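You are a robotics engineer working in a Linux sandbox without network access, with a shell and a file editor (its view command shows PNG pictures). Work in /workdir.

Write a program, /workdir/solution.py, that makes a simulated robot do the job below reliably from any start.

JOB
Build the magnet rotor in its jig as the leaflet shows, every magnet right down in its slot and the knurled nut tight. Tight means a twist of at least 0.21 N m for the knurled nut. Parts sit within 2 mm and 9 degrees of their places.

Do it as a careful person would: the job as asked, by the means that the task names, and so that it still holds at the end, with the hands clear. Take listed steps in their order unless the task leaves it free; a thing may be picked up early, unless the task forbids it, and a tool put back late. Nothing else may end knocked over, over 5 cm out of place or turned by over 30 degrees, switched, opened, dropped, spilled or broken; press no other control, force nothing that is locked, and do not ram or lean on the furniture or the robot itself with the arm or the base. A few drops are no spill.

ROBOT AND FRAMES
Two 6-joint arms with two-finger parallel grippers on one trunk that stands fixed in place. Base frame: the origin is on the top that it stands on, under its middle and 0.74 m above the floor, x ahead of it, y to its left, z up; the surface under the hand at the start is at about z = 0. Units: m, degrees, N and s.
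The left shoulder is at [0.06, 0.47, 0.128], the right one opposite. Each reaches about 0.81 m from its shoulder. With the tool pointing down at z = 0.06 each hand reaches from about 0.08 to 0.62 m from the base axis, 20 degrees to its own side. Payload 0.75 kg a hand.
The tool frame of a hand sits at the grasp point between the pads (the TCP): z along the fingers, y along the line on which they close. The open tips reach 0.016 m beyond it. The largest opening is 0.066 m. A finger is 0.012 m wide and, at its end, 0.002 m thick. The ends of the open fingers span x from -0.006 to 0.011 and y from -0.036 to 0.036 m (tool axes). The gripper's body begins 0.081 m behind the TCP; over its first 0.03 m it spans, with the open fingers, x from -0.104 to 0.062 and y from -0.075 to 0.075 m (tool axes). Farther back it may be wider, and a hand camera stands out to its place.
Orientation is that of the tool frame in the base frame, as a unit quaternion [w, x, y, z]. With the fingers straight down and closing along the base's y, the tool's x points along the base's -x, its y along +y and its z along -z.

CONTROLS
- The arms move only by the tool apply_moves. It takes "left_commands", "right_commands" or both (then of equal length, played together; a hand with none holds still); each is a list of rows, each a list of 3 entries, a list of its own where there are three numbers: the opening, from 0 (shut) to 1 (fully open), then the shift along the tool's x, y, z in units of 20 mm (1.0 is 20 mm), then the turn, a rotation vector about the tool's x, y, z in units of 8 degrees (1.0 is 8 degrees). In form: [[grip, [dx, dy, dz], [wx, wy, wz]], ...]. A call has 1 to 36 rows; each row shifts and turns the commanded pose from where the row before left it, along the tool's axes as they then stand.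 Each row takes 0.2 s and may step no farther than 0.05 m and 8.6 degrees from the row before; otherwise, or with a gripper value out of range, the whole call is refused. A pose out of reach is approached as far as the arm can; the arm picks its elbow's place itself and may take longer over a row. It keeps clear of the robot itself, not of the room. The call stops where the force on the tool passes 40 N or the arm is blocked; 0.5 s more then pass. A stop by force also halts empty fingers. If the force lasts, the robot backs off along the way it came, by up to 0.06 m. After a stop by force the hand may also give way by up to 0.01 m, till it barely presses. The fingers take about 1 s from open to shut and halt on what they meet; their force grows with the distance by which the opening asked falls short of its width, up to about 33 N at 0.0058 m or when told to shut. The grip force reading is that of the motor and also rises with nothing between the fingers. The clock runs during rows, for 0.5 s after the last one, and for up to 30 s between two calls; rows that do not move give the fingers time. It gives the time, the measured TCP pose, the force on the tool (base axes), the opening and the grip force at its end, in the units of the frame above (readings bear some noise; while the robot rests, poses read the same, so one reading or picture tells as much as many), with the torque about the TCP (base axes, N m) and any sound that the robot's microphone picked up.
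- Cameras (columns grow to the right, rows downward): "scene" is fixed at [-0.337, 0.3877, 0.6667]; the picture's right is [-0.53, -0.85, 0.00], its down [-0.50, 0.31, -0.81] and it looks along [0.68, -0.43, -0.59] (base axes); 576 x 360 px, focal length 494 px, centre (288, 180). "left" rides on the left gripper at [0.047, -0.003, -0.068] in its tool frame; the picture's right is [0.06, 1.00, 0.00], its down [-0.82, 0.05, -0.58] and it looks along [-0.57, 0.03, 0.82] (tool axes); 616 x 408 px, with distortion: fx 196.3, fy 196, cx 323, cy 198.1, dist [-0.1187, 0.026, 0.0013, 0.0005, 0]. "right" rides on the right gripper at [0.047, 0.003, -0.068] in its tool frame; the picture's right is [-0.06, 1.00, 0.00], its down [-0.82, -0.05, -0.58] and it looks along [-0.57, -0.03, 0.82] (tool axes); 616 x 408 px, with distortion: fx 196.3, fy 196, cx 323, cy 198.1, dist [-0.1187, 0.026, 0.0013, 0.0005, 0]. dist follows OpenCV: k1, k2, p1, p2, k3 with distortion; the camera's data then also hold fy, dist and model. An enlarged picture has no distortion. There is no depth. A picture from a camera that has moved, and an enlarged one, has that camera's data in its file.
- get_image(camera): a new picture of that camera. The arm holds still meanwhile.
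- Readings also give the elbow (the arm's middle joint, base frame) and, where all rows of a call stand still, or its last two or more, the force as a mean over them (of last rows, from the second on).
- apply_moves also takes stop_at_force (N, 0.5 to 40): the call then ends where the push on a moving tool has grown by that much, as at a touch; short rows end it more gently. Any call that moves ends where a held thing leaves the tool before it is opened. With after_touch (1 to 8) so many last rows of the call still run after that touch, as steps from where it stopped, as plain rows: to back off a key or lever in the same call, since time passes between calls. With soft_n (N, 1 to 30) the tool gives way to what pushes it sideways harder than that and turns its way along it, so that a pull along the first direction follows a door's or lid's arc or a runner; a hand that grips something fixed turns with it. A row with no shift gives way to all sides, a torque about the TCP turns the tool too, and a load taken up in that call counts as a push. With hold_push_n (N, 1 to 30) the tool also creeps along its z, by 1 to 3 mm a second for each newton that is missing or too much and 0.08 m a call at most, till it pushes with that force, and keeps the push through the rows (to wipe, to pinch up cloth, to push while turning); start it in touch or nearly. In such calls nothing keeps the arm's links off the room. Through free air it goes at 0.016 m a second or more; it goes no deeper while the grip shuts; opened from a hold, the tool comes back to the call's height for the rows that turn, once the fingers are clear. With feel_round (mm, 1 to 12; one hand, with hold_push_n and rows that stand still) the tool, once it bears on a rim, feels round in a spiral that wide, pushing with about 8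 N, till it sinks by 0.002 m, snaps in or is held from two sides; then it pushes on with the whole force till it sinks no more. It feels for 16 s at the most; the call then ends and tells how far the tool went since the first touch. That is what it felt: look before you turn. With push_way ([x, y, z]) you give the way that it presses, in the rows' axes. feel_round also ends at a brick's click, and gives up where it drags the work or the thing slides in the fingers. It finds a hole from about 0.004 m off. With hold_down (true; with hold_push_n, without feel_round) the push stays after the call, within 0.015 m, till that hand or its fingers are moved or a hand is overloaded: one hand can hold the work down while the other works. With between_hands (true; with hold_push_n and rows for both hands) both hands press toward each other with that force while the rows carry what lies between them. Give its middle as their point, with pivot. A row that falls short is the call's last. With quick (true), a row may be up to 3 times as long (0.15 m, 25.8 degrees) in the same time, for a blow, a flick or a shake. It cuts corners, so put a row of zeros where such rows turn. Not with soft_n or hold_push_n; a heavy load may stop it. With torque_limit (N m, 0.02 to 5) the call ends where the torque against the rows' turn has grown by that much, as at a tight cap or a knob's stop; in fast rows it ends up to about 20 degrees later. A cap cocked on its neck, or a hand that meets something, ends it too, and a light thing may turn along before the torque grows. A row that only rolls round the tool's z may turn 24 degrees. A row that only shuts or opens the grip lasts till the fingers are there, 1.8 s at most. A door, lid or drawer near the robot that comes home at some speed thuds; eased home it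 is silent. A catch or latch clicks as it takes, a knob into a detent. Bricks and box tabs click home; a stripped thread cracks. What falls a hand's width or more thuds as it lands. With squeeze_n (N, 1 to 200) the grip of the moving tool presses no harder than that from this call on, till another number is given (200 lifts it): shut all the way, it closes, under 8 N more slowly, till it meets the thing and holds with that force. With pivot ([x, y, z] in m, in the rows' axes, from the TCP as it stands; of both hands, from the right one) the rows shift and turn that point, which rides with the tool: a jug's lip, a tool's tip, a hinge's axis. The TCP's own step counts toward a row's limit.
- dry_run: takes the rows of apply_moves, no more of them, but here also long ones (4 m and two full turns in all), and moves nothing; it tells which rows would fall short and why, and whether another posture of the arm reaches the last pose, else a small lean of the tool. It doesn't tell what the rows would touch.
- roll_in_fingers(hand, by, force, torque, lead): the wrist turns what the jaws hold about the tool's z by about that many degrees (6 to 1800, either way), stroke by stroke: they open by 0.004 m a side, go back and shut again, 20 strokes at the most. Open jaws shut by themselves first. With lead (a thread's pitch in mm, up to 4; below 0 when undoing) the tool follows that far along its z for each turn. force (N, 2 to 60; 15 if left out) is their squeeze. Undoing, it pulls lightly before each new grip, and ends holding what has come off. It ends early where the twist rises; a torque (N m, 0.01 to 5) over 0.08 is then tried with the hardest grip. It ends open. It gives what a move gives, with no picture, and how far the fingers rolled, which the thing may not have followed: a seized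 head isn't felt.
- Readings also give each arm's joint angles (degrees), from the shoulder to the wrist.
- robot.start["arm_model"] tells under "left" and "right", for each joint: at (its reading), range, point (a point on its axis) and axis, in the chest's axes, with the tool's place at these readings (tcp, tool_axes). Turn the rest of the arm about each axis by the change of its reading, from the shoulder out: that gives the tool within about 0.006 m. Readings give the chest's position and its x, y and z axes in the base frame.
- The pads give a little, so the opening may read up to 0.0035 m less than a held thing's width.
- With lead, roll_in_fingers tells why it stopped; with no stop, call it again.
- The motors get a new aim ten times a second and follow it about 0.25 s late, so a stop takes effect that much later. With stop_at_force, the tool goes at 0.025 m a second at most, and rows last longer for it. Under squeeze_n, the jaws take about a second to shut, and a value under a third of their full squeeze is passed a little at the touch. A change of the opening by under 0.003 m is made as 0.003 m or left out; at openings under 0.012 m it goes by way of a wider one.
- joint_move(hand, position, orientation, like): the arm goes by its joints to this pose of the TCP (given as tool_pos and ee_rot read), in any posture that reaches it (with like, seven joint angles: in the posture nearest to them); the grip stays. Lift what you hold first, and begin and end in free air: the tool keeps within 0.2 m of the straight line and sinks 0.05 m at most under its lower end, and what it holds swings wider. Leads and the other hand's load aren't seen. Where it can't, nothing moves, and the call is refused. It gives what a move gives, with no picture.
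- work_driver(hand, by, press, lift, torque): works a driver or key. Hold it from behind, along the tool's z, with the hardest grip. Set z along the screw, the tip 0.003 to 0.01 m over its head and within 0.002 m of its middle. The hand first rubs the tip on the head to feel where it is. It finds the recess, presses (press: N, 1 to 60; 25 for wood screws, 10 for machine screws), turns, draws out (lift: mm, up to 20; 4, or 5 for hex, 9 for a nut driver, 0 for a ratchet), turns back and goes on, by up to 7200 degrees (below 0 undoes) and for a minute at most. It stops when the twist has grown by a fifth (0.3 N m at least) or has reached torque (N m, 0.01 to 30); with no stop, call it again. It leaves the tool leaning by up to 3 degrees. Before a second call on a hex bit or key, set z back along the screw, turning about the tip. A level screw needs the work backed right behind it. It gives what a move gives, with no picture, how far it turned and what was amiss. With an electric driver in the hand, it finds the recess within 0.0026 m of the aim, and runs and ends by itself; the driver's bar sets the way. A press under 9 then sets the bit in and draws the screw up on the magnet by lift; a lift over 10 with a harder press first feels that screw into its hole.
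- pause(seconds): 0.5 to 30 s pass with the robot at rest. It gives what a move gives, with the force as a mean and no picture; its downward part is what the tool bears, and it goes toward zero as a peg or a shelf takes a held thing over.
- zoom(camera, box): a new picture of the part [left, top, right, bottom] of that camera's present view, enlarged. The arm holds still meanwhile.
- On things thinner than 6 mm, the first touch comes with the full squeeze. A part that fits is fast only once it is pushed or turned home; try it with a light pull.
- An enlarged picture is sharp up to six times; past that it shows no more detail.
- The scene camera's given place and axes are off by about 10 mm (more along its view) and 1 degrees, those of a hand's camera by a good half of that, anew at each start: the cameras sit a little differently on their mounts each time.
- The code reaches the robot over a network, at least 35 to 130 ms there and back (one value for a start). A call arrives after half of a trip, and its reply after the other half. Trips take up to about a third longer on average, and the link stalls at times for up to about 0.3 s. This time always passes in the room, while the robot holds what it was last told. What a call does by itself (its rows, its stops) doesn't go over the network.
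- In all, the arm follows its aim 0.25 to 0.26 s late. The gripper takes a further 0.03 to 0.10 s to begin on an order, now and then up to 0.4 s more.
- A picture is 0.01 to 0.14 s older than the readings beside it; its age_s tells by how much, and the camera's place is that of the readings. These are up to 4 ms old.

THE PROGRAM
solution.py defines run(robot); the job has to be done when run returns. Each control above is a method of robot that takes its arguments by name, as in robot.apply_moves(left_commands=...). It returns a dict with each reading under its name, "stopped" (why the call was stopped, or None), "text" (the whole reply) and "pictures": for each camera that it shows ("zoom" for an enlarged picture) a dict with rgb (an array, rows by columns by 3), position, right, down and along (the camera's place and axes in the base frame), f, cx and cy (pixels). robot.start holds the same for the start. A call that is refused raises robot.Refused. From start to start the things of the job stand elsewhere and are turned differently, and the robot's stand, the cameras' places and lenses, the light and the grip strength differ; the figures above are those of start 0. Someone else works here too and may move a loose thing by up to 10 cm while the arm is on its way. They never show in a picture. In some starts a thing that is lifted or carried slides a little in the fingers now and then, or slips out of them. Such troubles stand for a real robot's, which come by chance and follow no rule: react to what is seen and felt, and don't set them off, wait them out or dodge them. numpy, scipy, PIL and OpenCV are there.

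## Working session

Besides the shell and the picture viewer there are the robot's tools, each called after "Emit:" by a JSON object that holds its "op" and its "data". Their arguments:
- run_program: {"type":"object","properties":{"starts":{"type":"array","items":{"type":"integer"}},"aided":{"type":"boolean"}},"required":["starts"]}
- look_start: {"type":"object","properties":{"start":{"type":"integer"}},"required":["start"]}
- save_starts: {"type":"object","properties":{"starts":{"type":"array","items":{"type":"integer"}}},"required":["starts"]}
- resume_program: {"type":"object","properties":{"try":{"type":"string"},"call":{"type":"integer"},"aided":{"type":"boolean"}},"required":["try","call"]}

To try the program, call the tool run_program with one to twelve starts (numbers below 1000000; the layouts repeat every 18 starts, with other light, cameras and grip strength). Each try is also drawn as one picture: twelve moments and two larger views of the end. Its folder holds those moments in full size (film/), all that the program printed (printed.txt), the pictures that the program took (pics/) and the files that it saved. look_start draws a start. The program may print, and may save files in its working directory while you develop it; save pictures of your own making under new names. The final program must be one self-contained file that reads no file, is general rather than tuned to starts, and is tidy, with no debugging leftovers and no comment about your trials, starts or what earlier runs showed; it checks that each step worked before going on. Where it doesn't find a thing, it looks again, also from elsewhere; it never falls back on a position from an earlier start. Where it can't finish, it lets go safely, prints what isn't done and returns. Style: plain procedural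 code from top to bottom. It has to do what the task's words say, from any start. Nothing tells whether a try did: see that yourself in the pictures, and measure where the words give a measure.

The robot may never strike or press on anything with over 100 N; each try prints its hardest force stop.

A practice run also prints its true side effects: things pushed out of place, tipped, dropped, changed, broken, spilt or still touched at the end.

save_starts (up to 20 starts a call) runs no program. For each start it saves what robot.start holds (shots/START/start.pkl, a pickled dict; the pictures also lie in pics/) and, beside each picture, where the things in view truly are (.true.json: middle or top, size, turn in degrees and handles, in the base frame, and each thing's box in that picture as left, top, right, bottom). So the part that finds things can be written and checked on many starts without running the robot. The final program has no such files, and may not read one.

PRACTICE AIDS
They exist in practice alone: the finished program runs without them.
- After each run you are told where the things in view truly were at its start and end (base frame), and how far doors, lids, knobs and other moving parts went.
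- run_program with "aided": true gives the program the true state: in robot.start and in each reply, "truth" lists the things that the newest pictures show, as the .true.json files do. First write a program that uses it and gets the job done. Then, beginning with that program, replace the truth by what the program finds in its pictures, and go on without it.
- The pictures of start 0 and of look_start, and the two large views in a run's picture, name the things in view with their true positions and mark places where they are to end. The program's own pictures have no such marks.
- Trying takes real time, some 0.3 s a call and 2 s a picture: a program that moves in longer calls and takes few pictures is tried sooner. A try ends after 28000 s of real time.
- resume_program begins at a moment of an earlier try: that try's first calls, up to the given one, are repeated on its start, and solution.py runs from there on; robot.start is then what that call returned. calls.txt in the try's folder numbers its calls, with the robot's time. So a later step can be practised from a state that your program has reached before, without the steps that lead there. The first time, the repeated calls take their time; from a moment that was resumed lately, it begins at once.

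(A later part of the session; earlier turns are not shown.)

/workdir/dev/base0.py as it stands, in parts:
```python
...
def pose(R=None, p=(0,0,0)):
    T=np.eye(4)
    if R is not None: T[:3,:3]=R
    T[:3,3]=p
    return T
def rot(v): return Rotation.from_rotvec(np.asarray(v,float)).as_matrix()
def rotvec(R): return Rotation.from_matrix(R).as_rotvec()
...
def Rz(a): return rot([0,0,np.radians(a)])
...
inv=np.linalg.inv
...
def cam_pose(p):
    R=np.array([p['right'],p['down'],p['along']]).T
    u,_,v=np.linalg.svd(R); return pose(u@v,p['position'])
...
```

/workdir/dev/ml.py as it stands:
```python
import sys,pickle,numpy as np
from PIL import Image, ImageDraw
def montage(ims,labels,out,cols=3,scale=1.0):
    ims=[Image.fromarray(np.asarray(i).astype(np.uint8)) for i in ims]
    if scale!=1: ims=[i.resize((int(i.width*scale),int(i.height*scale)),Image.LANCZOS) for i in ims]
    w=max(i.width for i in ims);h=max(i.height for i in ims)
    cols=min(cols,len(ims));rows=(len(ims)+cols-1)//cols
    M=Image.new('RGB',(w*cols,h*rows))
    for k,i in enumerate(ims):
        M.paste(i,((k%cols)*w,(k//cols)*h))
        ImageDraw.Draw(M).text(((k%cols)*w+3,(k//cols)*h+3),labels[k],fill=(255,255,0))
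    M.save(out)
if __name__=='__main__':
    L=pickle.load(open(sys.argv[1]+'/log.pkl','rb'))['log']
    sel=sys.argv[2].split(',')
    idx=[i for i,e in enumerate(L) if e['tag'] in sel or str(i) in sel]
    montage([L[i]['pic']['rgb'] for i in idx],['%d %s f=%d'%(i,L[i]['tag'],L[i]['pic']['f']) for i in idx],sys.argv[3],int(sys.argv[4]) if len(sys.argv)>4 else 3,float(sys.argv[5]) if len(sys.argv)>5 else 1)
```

View /workdir/m1.png

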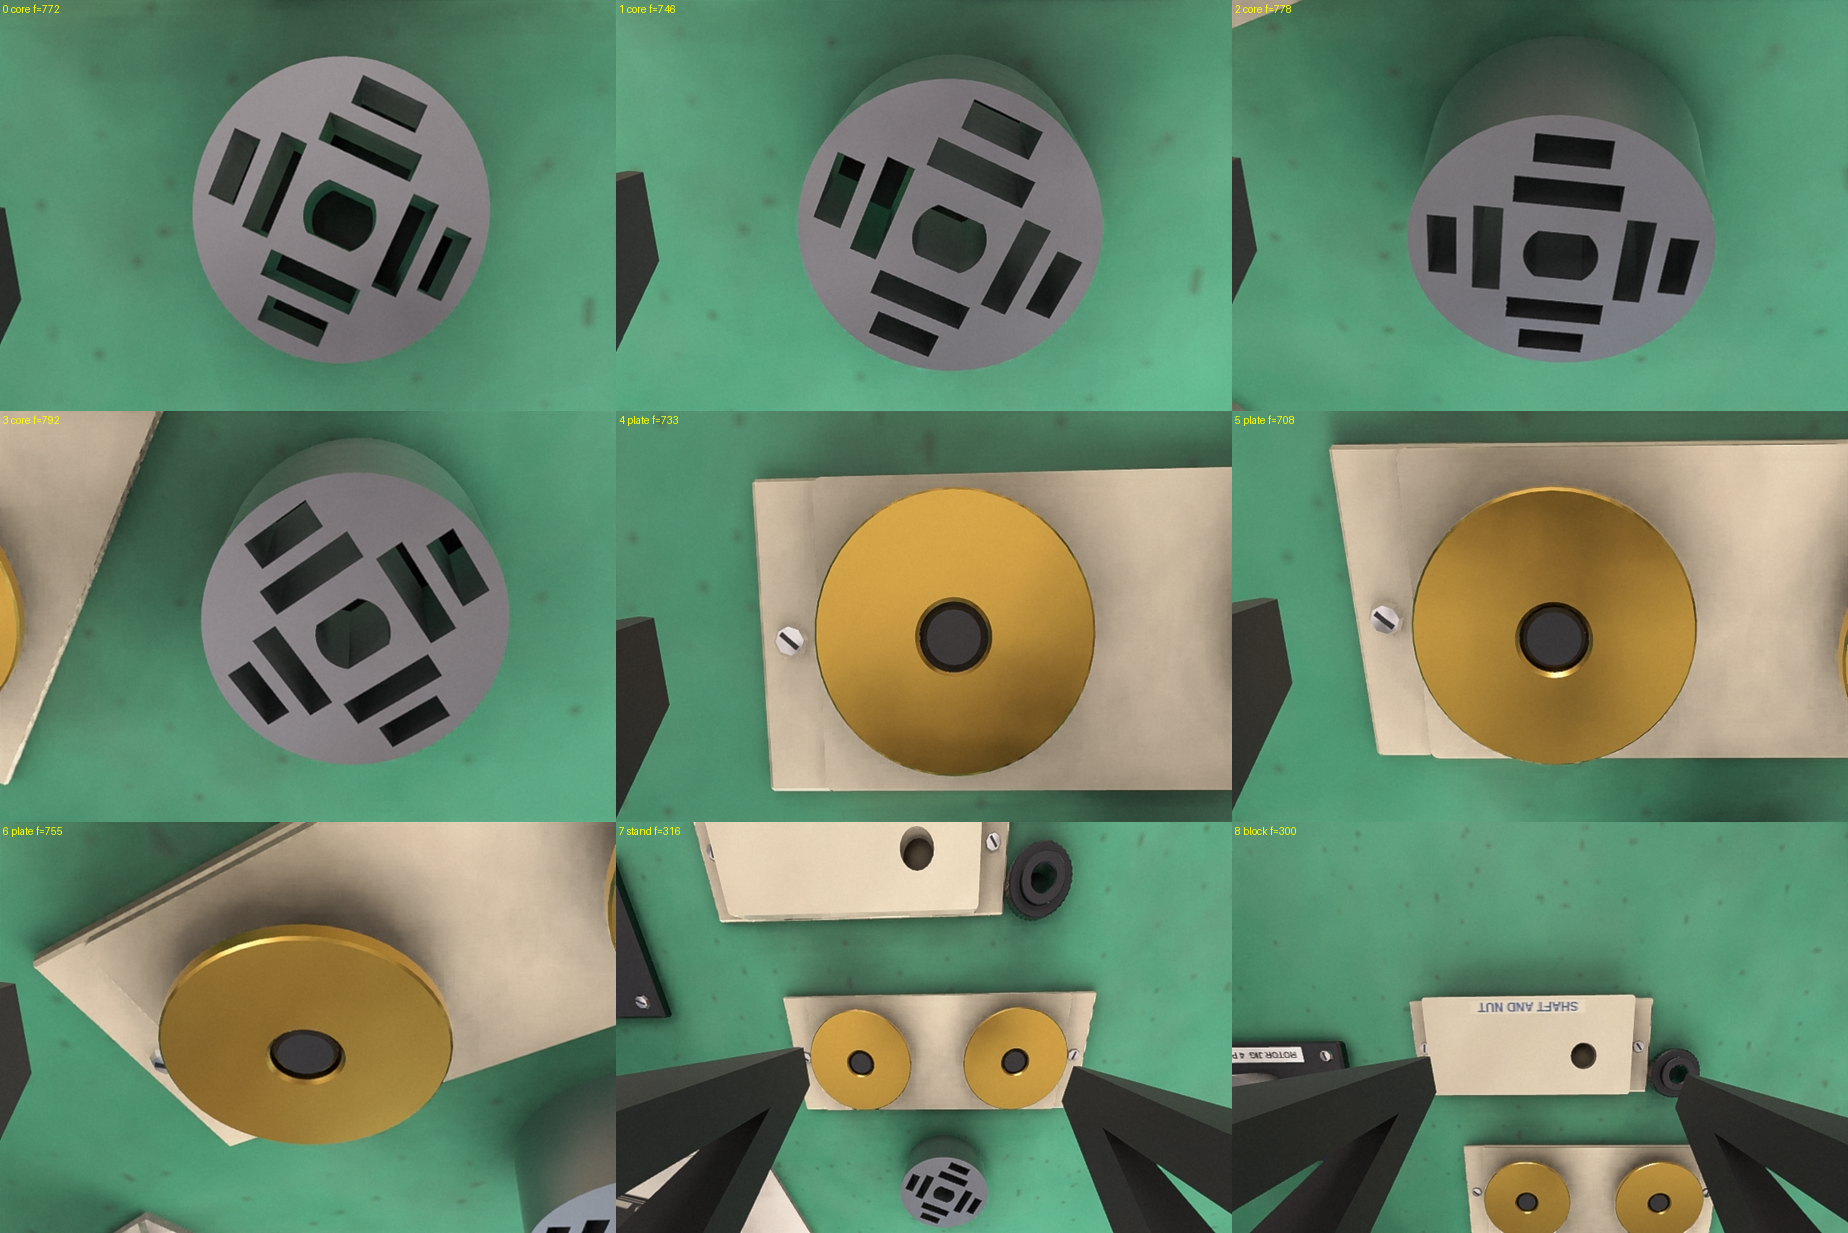

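View /workdir/m2.png

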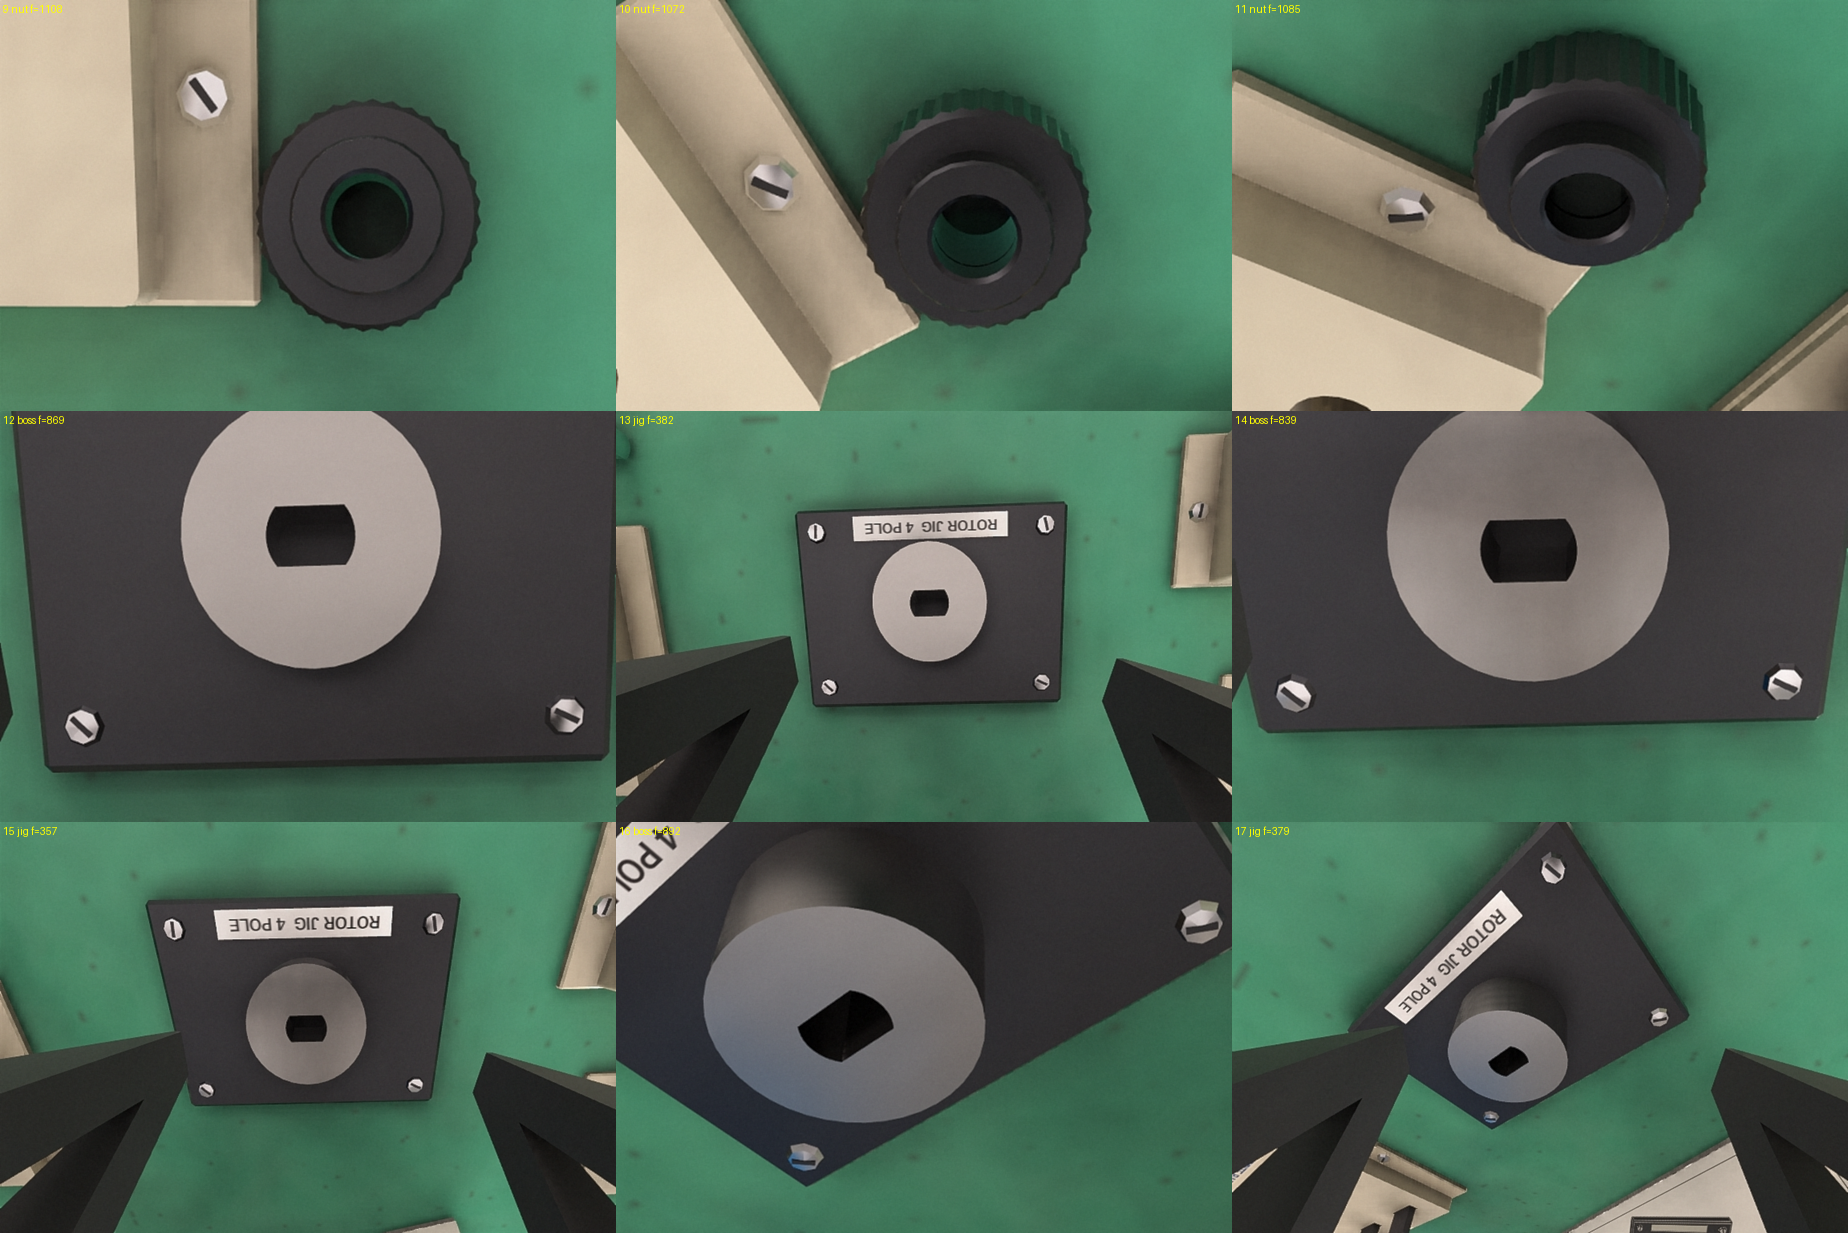

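View /workdir/m3.png

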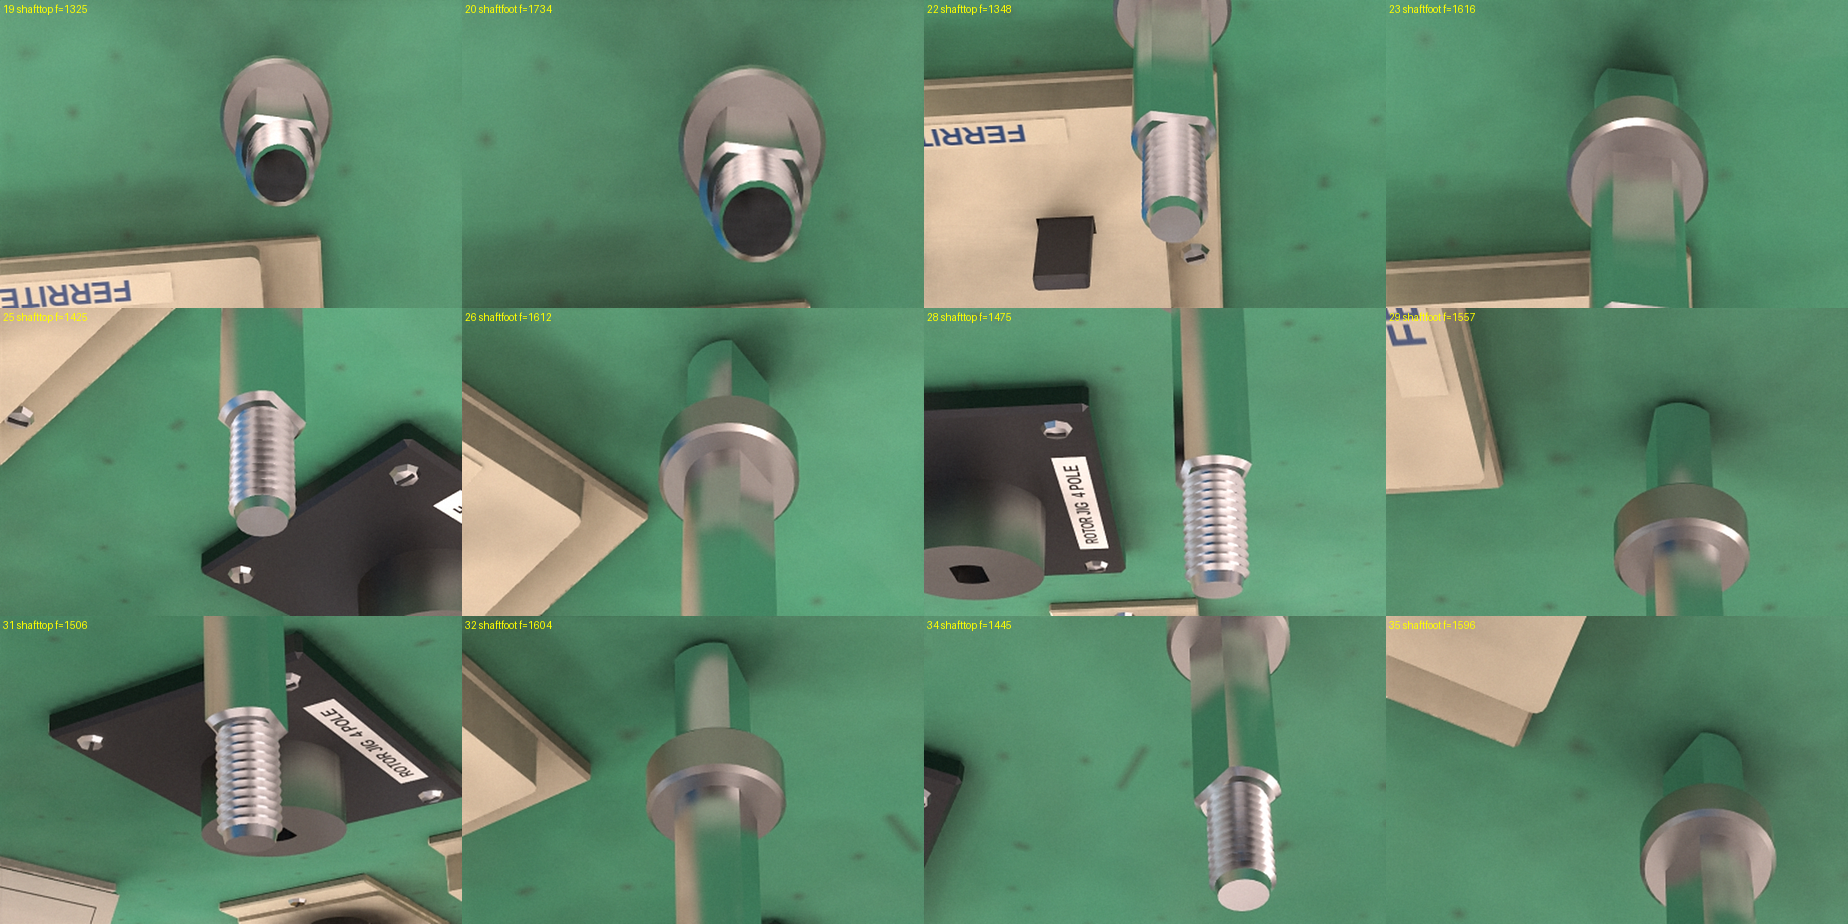

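View /workdir/m4.png

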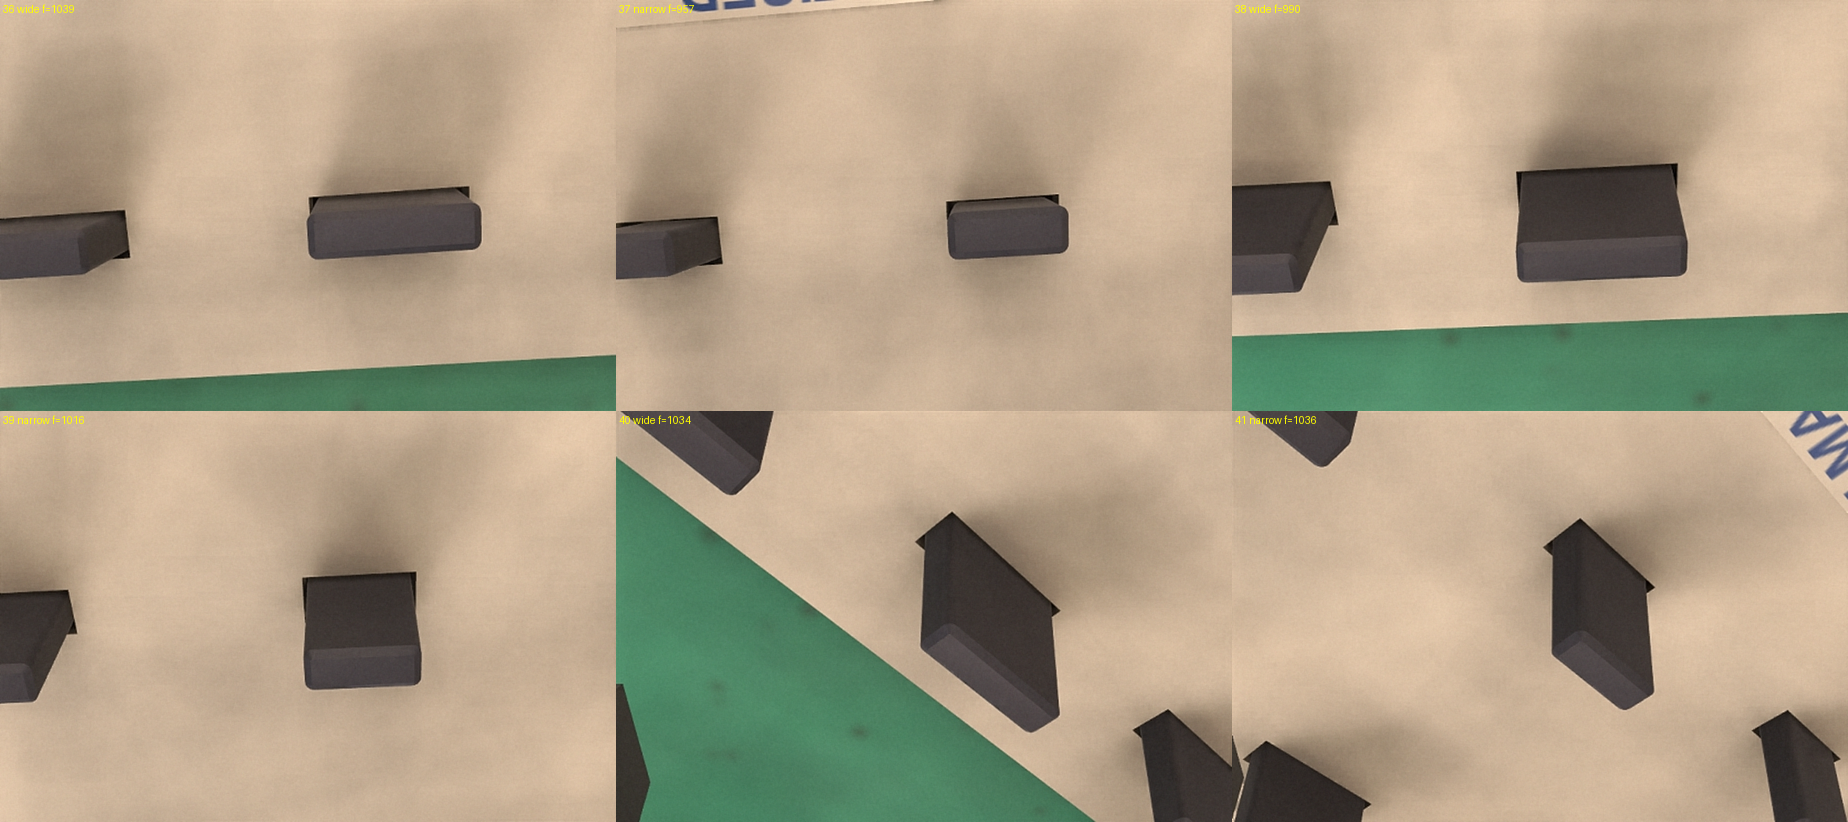

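```bash
cd /workdir; cat > dev/vis0.py <<'EOF'
import numpy as np, cv2, pickle
from scipy.optimize import least_squares
from base0 import *
def arc(r,z,a0=0,a1=360,step=1.0,c=(0,0)):
    n=max(3,int(np.radians(abs(a1-a0))*30/step))
    a=np.radians(a0+(np.arange(n)+.5)*(a1-a0)/n)
    return np.c_[c[0]+r*np.cos(a),c[1]+r*np.sin(a),0*a+z,-np.sin(a),np.cos(a),0*a]
def line(p,q,n=10,m=0.1):
    p=np.array(p,float);q=np.array(q,float);t=np.linspace(m,1-m,n)[:,None]
    return np.c_[p+t*(q-p),np.tile((q-p)/np.linalg.norm(q-p),(n,1))]
def rect(cx,cy,lx,ly,z,n=10):
    c=[(cx+sx*lx/2,cy+sy*ly/2,z) for sx,sy in((1,-1),(1,1),(-1,1),(-1,-1))]
    return np.vstack([line(c[i],c[(i+1)%4],n) for i in range(4)])
def dd(r,fl,z,n=12):
    a=np.degrees(np.arcsin(fl/2/r));x=np.sqrt(r*r-fl*fl/4)
    t=np.linspace(-.85,.85,n)*np.radians(a)
    A=np.c_[r*np.cos(t),r*np.sin(t),0*t+z,-np.sin(t),np.cos(t),0*t]
    B=A*[-1,-1,1,-1,-1,1]
    return np.vstack([A,B,line((x,fl/2,z),(-x,fl/2,z),n),line((-x,-fl/2,z),(x,-fl/2,z),n)])
def turned(E,R): return np.c_[E[:,:3]@R.T,E[:,3:]@R.T]
def proj(pic,T,E):
    P=E[:,:3]@T[:3,:3].T+T[:3,3];t=E[:,3:6]@T[:3,:3].T
    uv=P[:,:2]/P[:,2:]
    d=t[:,:2]-uv*t[:,2:];d/=np.linalg.norm(d,axis=1)[:,None]+1e-12
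    return uv*pic['f']+[pic['cx']-.5,pic['cy']-.5],np.c_[d[:,1],-d[:,0]]
def prep(pic,s=0.8):
    return cv2.GaussianBlur(np.sqrt(pic['rgb'].astype(np.float32)+4)*16,(0,0),s)
def search(im,uv,n,R):
    s=np.arange(-R-1,R+1.01,0.5);t=np.c_[-n[:,1],n[:,0]]
    prof=0
    for k in(-1.5,0,1.5):
        q=(uv[:,None]+s[None,:,None]*n[:,None]+k*t[:,None]).astype(np.float32)
        prof=prof+cv2.remap(im,q[...,0],q[...,1],cv2.INTER_LINEAR,borderMode=cv2.BORDER_REPLICATE)/3
    g=np.linalg.norm(prof[:,2:]-prof[:,:-2],axis=2);s=s[1:-1]
    pk=(g[:,1:-1]>=g[:,:-2])&(g[:,1:-1]>g[:,2:])
    sc=np.where(pk,g[:,1:-1]*np.exp(-.5*(s[1:-1]/(R*.7))**2),0);j=sc.argmax(1)+1;i=np.arange(len(uv))
    a,b,c=g[i,j-1],g[i,j],g[i,j+1]
    off=s[j]+.5*np.clip(.5*(a-c)/np.minimum(a-2*b+c,-1e-6),-1,1)
    ok=(sc.max(1)>0)&(b>2.5)&(uv[:,0]>3)&(uv[:,1]>3)&(uv[:,0]<im.shape[1]-4)&(uv[:,1]<im.shape[0]-4)
    return off,ok,b
def coarse(pic,im,T,E,R=150,yaws=(0,),scales=(1,)):
    k=3;small=cv2.GaussianBlur(cv2.resize(im,None,fx=1/k,fy=1/k,interpolation=cv2.INTER_AREA),(0,0),1.0)
    gx=cv2.Sobel(small,-1,1,0);gy=cv2.Sobel(small,-1,0,1)
    G=[np.minimum(np.linalg.norm(gx*np.cos(a)+gy*np.sin(a),axis=2),60)-np.minimum(np.linalg.norm(-gx*np.sin(a)+gy*np.cos(a),axis=2),60) for a in np.arange(8)*np.pi/8]
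    r=R//k;pad=2*r+400
    G=[np.pad(g,pad) for g in G];best=(-1e9,)
    for y in yaws:
      for s in scales:
        T1=T@pose(Rz(y));T1[:3,3]*=s
        uv,n=proj(pic,T1,E);b=np.round(np.arctan2(n[:,1],n[:,0])/(np.pi/8)).astype(int)%8
        q=np.round((uv+.5)/k-.5).astype(int)+pad;acc=0
        for (x,yy),bb in zip(q,b):
            if r<=x<G[0].shape[1]-r-1 and r<=yy<G[0].shape[0]-r-1: acc=acc+G[bb][yy-r:yy+r+1,x-r:x+r+1]
        j=np.unravel_index(acc.argmax(),acc.shape)
        if acc[j]>best[0]: best=(acc[j],T1,(j[1]-r)*k,(j[0]-r)*k)
    _,T1,dx,dy=best
    p=T1[:3,3];p2=p+np.array([dx,dy,0])*p[2]/pic['f']
    w=np.cross(p,p2)/np.linalg.norm(p)/np.linalg.norm(p2)
    return pose(rot(w))@T1
def delta(x): return pose(rot(x[:3]),x[3:6])
def joint_fit(pics,Ts,model,par,free,Rs=(10,6,4,3,2,2),prior=0.0):
    par=dict(par);ims=[prep(p) for p in pics];Ts=list(Ts)
    for R in Rs:
        obs=[]
        for p,im,T in zip(pics,ims,Ts):
            eye=inv(T)[:3,3];E=model(par,eye);uv,n=proj(p,T,E);off,ok,b=search(im,uv,n,R)
            if E.shape[1]>6: ok&=E[:,6]>0
            obs.append((uv+off[:,None]*n,n,ok,eye))
        def res(x):
            q=dict(par);q.update({k:par[k]+x[6*len(Ts)+i] for i,k in enumerate(free)});out=[]
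            for i,(p,T,(tg,n,ok,eye)) in enumerate(zip(pics,Ts,obs)):
                uv,_=proj(p,T@delta(x[6*i:6*i+6]),model(q,eye));out.append(((uv-tg)*n).sum(1)[ok])
                out.append(x[6*i:6*i+3]*(prior+1))
            return np.concatenate(out)
        s=least_squares(res,np.zeros(6*len(Ts)+len(free)),loss='cauchy',f_scale=R/6,max_nfev=8,x_scale='jac')
        Ts=[T@delta(s.x[6*i:6*i+6]) for i,T in enumerate(Ts)]
        par.update({k:par[k]+s.x[6*len(Ts)+i] for i,k in enumerate(free)})
    print('med res',np.median(abs(s.fun)).round(3),{k:round(par[k],3) for k in free})
    return Ts,par
def draw(pic,T,E,k=1,col=(255,0,0),im=None):
    if im is None: im=cv2.resize(pic['rgb'],None,fx=k,fy=k,interpolation=cv2.INTER_CUBIC)
    if E.shape[1]>6: E=E[E[:,6]>0]
    uv,_=proj(pic,T,E)
    for u in (uv+.5)*k-.5:
        if abs(u).max()<3000: cv2.circle(im,(int(u[0]*16),int(u[1]*16)),14,col,-1,cv2.LINE_AA,4)
    return im
def cam_mm(pic):
    C=cam_pose(pic);C[:3,3]*=1000;return C
EOF
cat > dev/meas1.py <<'EOF'
from vis0 import *
from ml import montage
L=pickle.load(open('../runs/004_start0/log.pkl','rb'))['log']
def core(p,eye):
    s=np.vstack([rect(p['r1'],0,p['w1'],p['l1'],0),rect(p['r2'],0,p['w2'],p['l2'],0)])
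    return np.vstack([arc(29,0,step=2),dd(p['rh'],p['fh'],0)]+[turned(s,Rz(90*k)) for k in range(4)])
par=dict(r1=13.5,w1=6,l1=20,r2=22.5,w2=6,l2=14,rh=7,fh=11.5)
pics=[L[i]['pic'] for i in range(4)]
W=pose(Rz(-115),[436,269,30])
Ts=[coarse(p,prep(p),inv(cam_mm(p))@W,core(par,0),yaws=(-4,0,4),scales=(.96,1,1.04)) for p in pics]
Ts,par=joint_fit(pics,Ts,core,par,list(par))
ims=[draw(p,T,core(par,0)) for p,T in zip(pics,Ts)]
for p,T in zip(pics,Ts):
    D=cam_mm(p)@T;print(D[:3,3].round(1),np.degrees(rotvec(D[:3,:3]@W[:3,:3].T)).round(2))
def jig(p,eye):
    return np.vstack([arc(p['rb'],30,step=2),dd(p['rh'],p['fh'],30)])
def jig2(p,eye):
    return np.vstack([jig(p,eye),rect(0,0,p['lx'],p['ly'],p['zb'],20),rect(0,p['labx'],p['labl'],p['labw'],p['zt'])])
par=dict(rb=20,rh=7,fh=9,lx=110,ly=80,zb=5,zt=6,labx=-30,labl=66,labw=12)
pics=[L[i]['pic'] for i in range(12,18)]
W=pose(Rz(-90),[290,50,0])
Ts=[coarse(p,prep(p),inv(cam_mm(p))@W,jig(par,0),yaws=(-4,0,4),scales=(.9,.95,1,1.05,1.1)) for p in pics]
Ts,par=joint_fit(pics,Ts,jig,par,['rh','fh'],prior=30)
ims+=[draw(p,T,jig2(par,0)) for p,T in zip(pics,Ts)]
for p,T in zip(pics,Ts):
    D=cam_mm(p)@T;print(D[:3,3].round(1),np.degrees(rotvec(D[:3,:3]@W[:3,:3].T)).round(2))
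montage(ims,['']*len(ims),'../m1.png',4,.8)
EOF
cd dev; time python3 meas1.py
```

```text
med res 0.061 {'r1': np.float64(13.997), 'w1': np.float64(5.346), 'l1': np.float64(19.341), 'r2': np.float64(22.495), 'w2': np.float64(5.344), 'l2': np.float64(13.337), 'rh': np.float64(7.095), 'fh': np.float64(10.833)}
[434.6 273.8  39.8] [ 4.79 -2.53  3.87]
[431.2 272.3  41.6] [ 2.87 -2.63  3.84]
[429.6 273.9  41.2] [ 1.08 -2.45  3.41]
[438.3 279.6  40.8] [ 2.27 -2.78  3.84]
med res 0.089 {'rh': np.float64(6.824), 'fh': np.float64(8.756)}
[287.   51.4  10. ] [ 3.69 -3.29  4.45]
[286.8  51.4  10.2] [ 3.59 -2.72  4.58]
[280.7  47.6  11.6] [ 1.47 -3.99  4.22]
[280.6  47.7  11.9] [ 1.5  -3.64  3.76]
[277.   54.3  11.1] [-0.72 -2.44  3.49]
[276.9  54.4  11.3] [-0.73 -2.38  3.8 ]
real	0m7.567s
user	0m11.721s
sys	0m0.375s
```

View /workdir/m1.png

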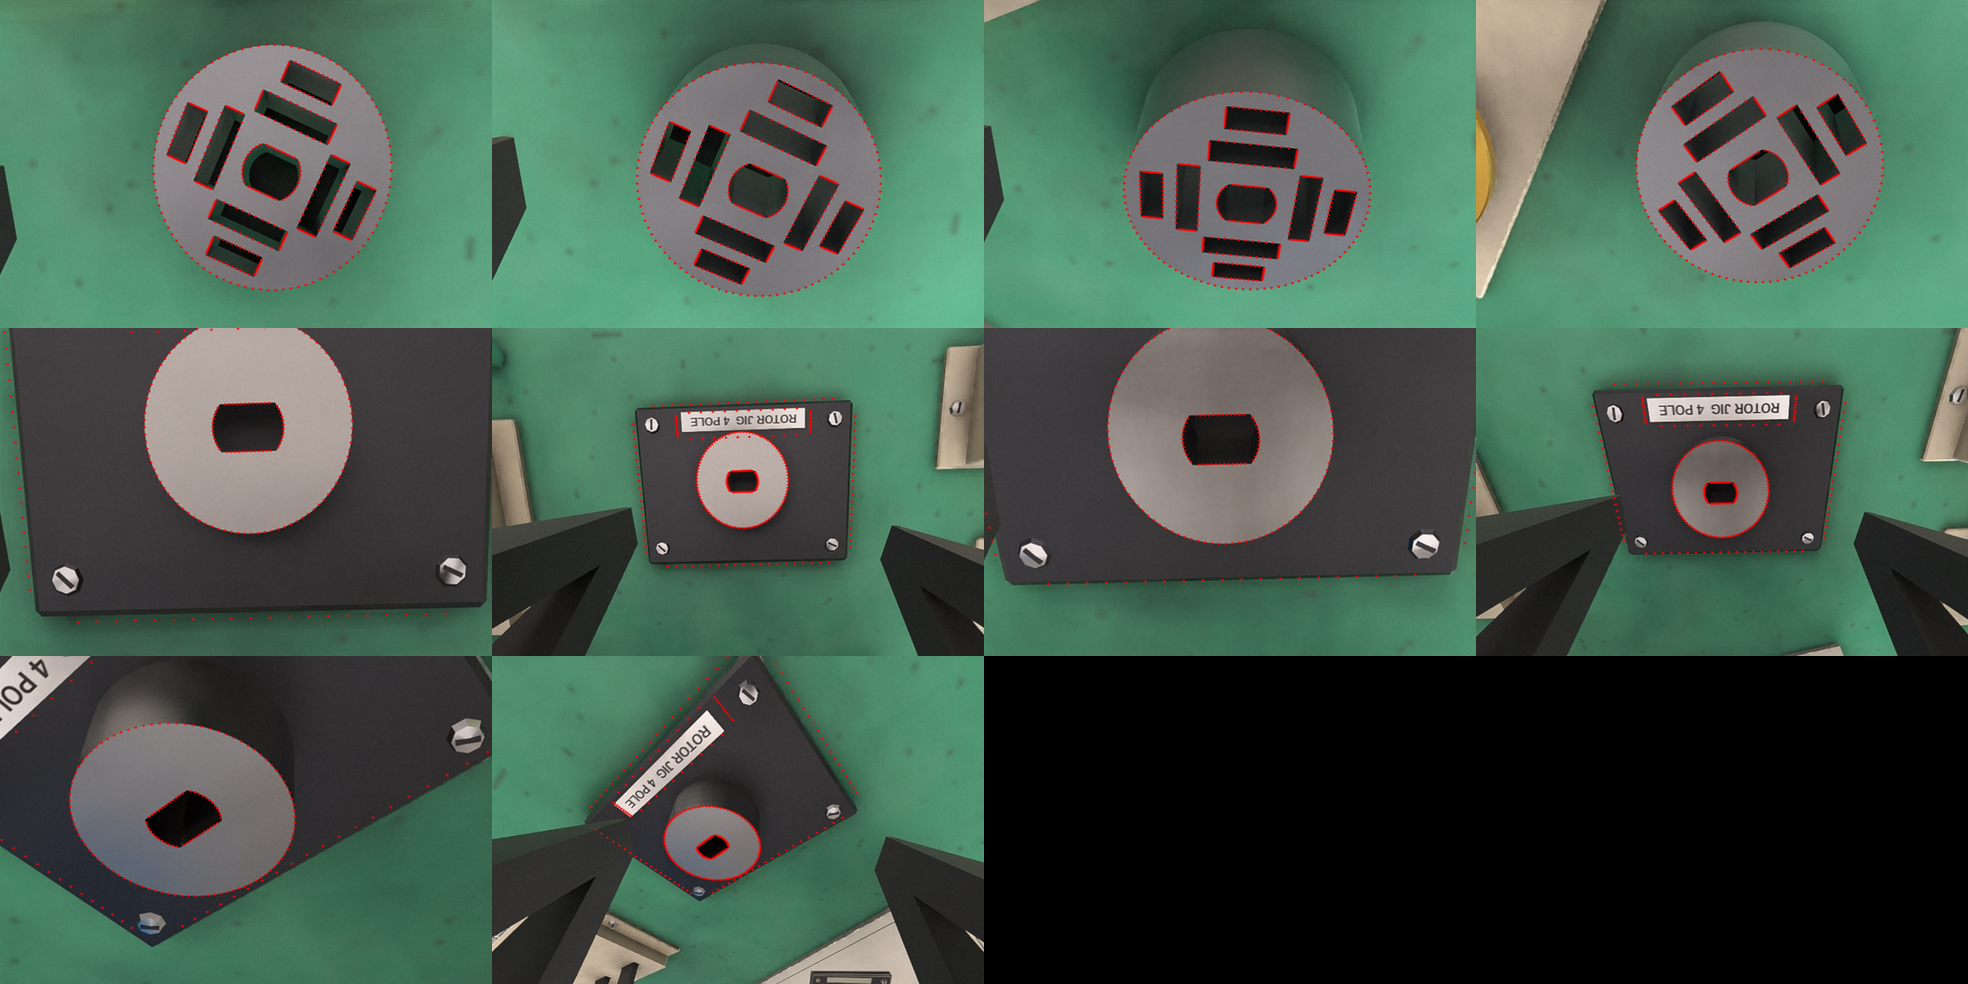

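```bash
cd /workdir; cat >> dev/vis0.py <<'EOF'
def chamfered(lx,ly,lz,c):
    V=[]
    for sx in(-1,1):
        for sy in(-1,1):
            for sz in(-1,1):
                for k in range(3):
                    v=np.array([lx,ly,lz])/2-c;v[k]+=c;V.append(v*[sx,sy,sz])
    return np.array(V)
def hull_idx(V,eye):
    d=V.mean(0)-eye;d/=np.linalg.norm(d);a=np.cross(d,[.3,.5,.81]);a/=np.linalg.norm(a);b=np.cross(d,a)
    Q=V-eye;uv=np.c_[Q@a,Q@b]/(Q@d)[:,None]
    return cv2.convexHull((uv*1000).astype(np.float32),returnPoints=False)[:,0]
def hull_edges(V,V0,eye,step=1.0):
    h=hull_idx(V0,eye);E=[]
    for i,j in zip(h,np.roll(h,-1)):
        n=int(np.linalg.norm(V0[i]-V0[j])/step)
        if n>=2:E.append(line(V[i],V[j],n,.5/n+.02))
    return np.vstack(E)
def flag(E,f=None): return np.c_[E[:,:6],np.ones(len(E)) if f is None else f]
EOF
cat > dev/meas2.py <<'EOF'
from vis0 import *
from ml import montage
L=pickle.load(open('../runs/004_start0/log.pkl','rb'))['log']
ims=[]
def jig(p,eye):
    return np.vstack([arc(p['rb'],30,step=2),dd(p['rh'],p['fh'],30)])
def jig2(p,eye):
    V=np.array([[sx*p['lx']/2,sy*p['ly']/2,z] for sx in(-1,1) for sy in(-1,1) for z in(p['z0'],p['zb'])])
    V0=np.array([[sx*50,sy*38,z] for sx in(-1,1) for sy in(-1,1) for z in(1,6)])
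    return np.vstack([jig(p,eye),hull_edges(V,V0,eye,3),rect(0,p['labx'],p['labl'],p['labw'],p['zt'])])
par=dict(rb=20,rh=6.8,fh=8.8,lx=105,ly=76,zb=6,z0=1,zt=7,labx=-31,labl=62,labw=11)
pics=[L[i]['pic'] for i in range(12,18)]
W=pose(Rz(-90),[290,50,0])
Ts=[coarse(p,prep(p),inv(cam_mm(p))@W,jig(par,0),yaws=(-4,0,4),scales=(.9,.95,1,1.05,1.1)) for p in pics]
Ts,par=joint_fit(pics,Ts,jig,par,['rh','fh'],prior=30)
Ts,par=joint_fit(pics,Ts,jig2,par,[k for k in par if k!='rb'],Rs=(12,10,6,4,3,2,2))
ims+=[draw(p,T,jig2(par,inv(T)[:3,3])) for p,T in zip(pics,Ts)]
for p,T in zip(pics,Ts):
    D=cam_mm(p)@T;print(D[:3,3].round(1),np.degrees(rotvec(D[:3,:3]@W[:3,:3].T)).round(2))
# tray : x along the row, y across (wide at +30)
def tray(p,eye):
    E=[]
    for y,k in((30,'w'),(-30,'n')):
        for x in(-66,-22,22,66):
            V=chamfered(p[k],p['t'],30,p['c'])+[x,y,19];V0=chamfered({'w':19,'n':13}[k],5,30,.7)+[x,y,19]
            e=hull_edges(V,V0,eye,1.0);e0=hull_edges(V0,V0,eye,1.0);E.append(flag(e,e0[:,2]>21))
            r=rect(x,y,p[k+'s'],p['ts'],p['zt']);r0=rect(x,y,{'w':20,'n':14}[k],6,16)
            # visible if outside the hull in view
            d=V0.mean(0)-eye;d/=np.linalg.norm(d);a=np.cross(d,[.3,.5,.81]);a/=np.linalg.norm(a);b=np.cross(d,a)
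            f=lambda P:(np.c_[(P-eye)@a,(P-eye)@b]/((P-eye)@d)[:,None]*1000).astype(np.float32)
            H=cv2.convexHull(f(V0[V0[:,2]>20].tolist()+[[v[0],v[1],16] for v in V0] - np.zeros(3)))
            E.append(flag(r,[cv2.pointPolygonTest(H,tuple(map(float,u)),True)<-1 for u in f(r0[:,:3])]))
    return np.vstack(E)
par=dict(w=18.8,n=12.8,t=4.8,c=.7,ws=20,ns=14,ts=6,zt=16)
pics=[L[i]['pic'] for i in range(36,43)]
W=pose(Rz(-90),[313,-175,0])
Ts=[]
for p in pics:
    T=inv(cam_mm(p))@W;E=tray(par,inv(T)[:3,3]);E=E[E[:,6]>0]
    Ts.append(coarse(p,prep(p),T,E,yaws=(-4,0,4),scales=(.88,.92,.96,1),R=120 if p['f']>500 else 45))
Ts,par=joint_fit(pics,Ts,tray,par,['zt'],prior=30,Rs=(12,8,6))
Ts,par=joint_fit(pics,Ts,tray,par,list(par),prior=3,Rs=(6,4,3,2,2))
ims+=[draw(p,T,tray(par,inv(T)[:3,3])) for p,T in zip(pics,Ts)]
for p,T in zip(pics,Ts):
    D=cam_mm(p)@T;print(D[:3,3].round(1),np.degrees(rotvec(D[:3,:3]@W[:3,:3].T)).round(2))
montage(ims,['']*len(ims),'../m1.png',4,.8)
EOF
cd dev; time python3 meas2.py
```

```text
med res 0.089 {'rh': np.float64(6.823), 'fh': np.float64(8.756)}
med res 0.093 {'rh': np.float64(6.821), 'fh': np.float64(8.761), 'lx': np.float64(104.754), 'ly': np.float64(76.239), 'zb': np.float64(9.274), 'z0': np.float64(9.496), 'zt': np.float64(11.257), 'labx': np.float64(-30.464), 'labl': np.float64(59.175), 'labw': np.float64(8.739)}
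[287.   51.4  10.1] [ 3.7  -3.24  4.36]
[287.1  51.4  10.1] [ 3.68 -3.27  4.38]
[280.6  47.6  11.6] [ 1.47 -3.8   4.21]
[280.6  47.6  11.9] [ 1.45 -3.78  4.19]
[276.9  54.3  11.1] [-0.8  -2.34  3.26]
[277.   54.3  11.2] [-0.78 -2.31  3.38]
med res 0.229 {'zt': np.float64(13.701)}
med res 0.083 {'w': np.float64(18.882), 'n': np.float64(12.921), 't': np.float64(4.787), 'c': np.float64(0.495), 'ws': np.float64(20.114), 'ns': np.float64(14.119), 'ts': np.float64(6.105), 'zt': np.float64(14.604)}
[ 312.4 -164.7   14.8] [3.   3.42 0.75]
[ 315.9 -163.6   18.7] [ 4.26 -4.02  0.27]
[ 309.4 -168.    10.5] [1.5  3.27 0.62]
[ 309.4 -168.2    6.8] [1.2  3.28 0.52]
[ 304.6 -173.5    8.7] [0.34 2.56 0.49]
[ 304.1 -174.     5.4] [0.02 2.58 0.37]
[ 306.1 -163.7    8.8] [1.94 3.43 1.22]
real	3m38.186s
user	3m45.957s
sys	0m0.331s
```

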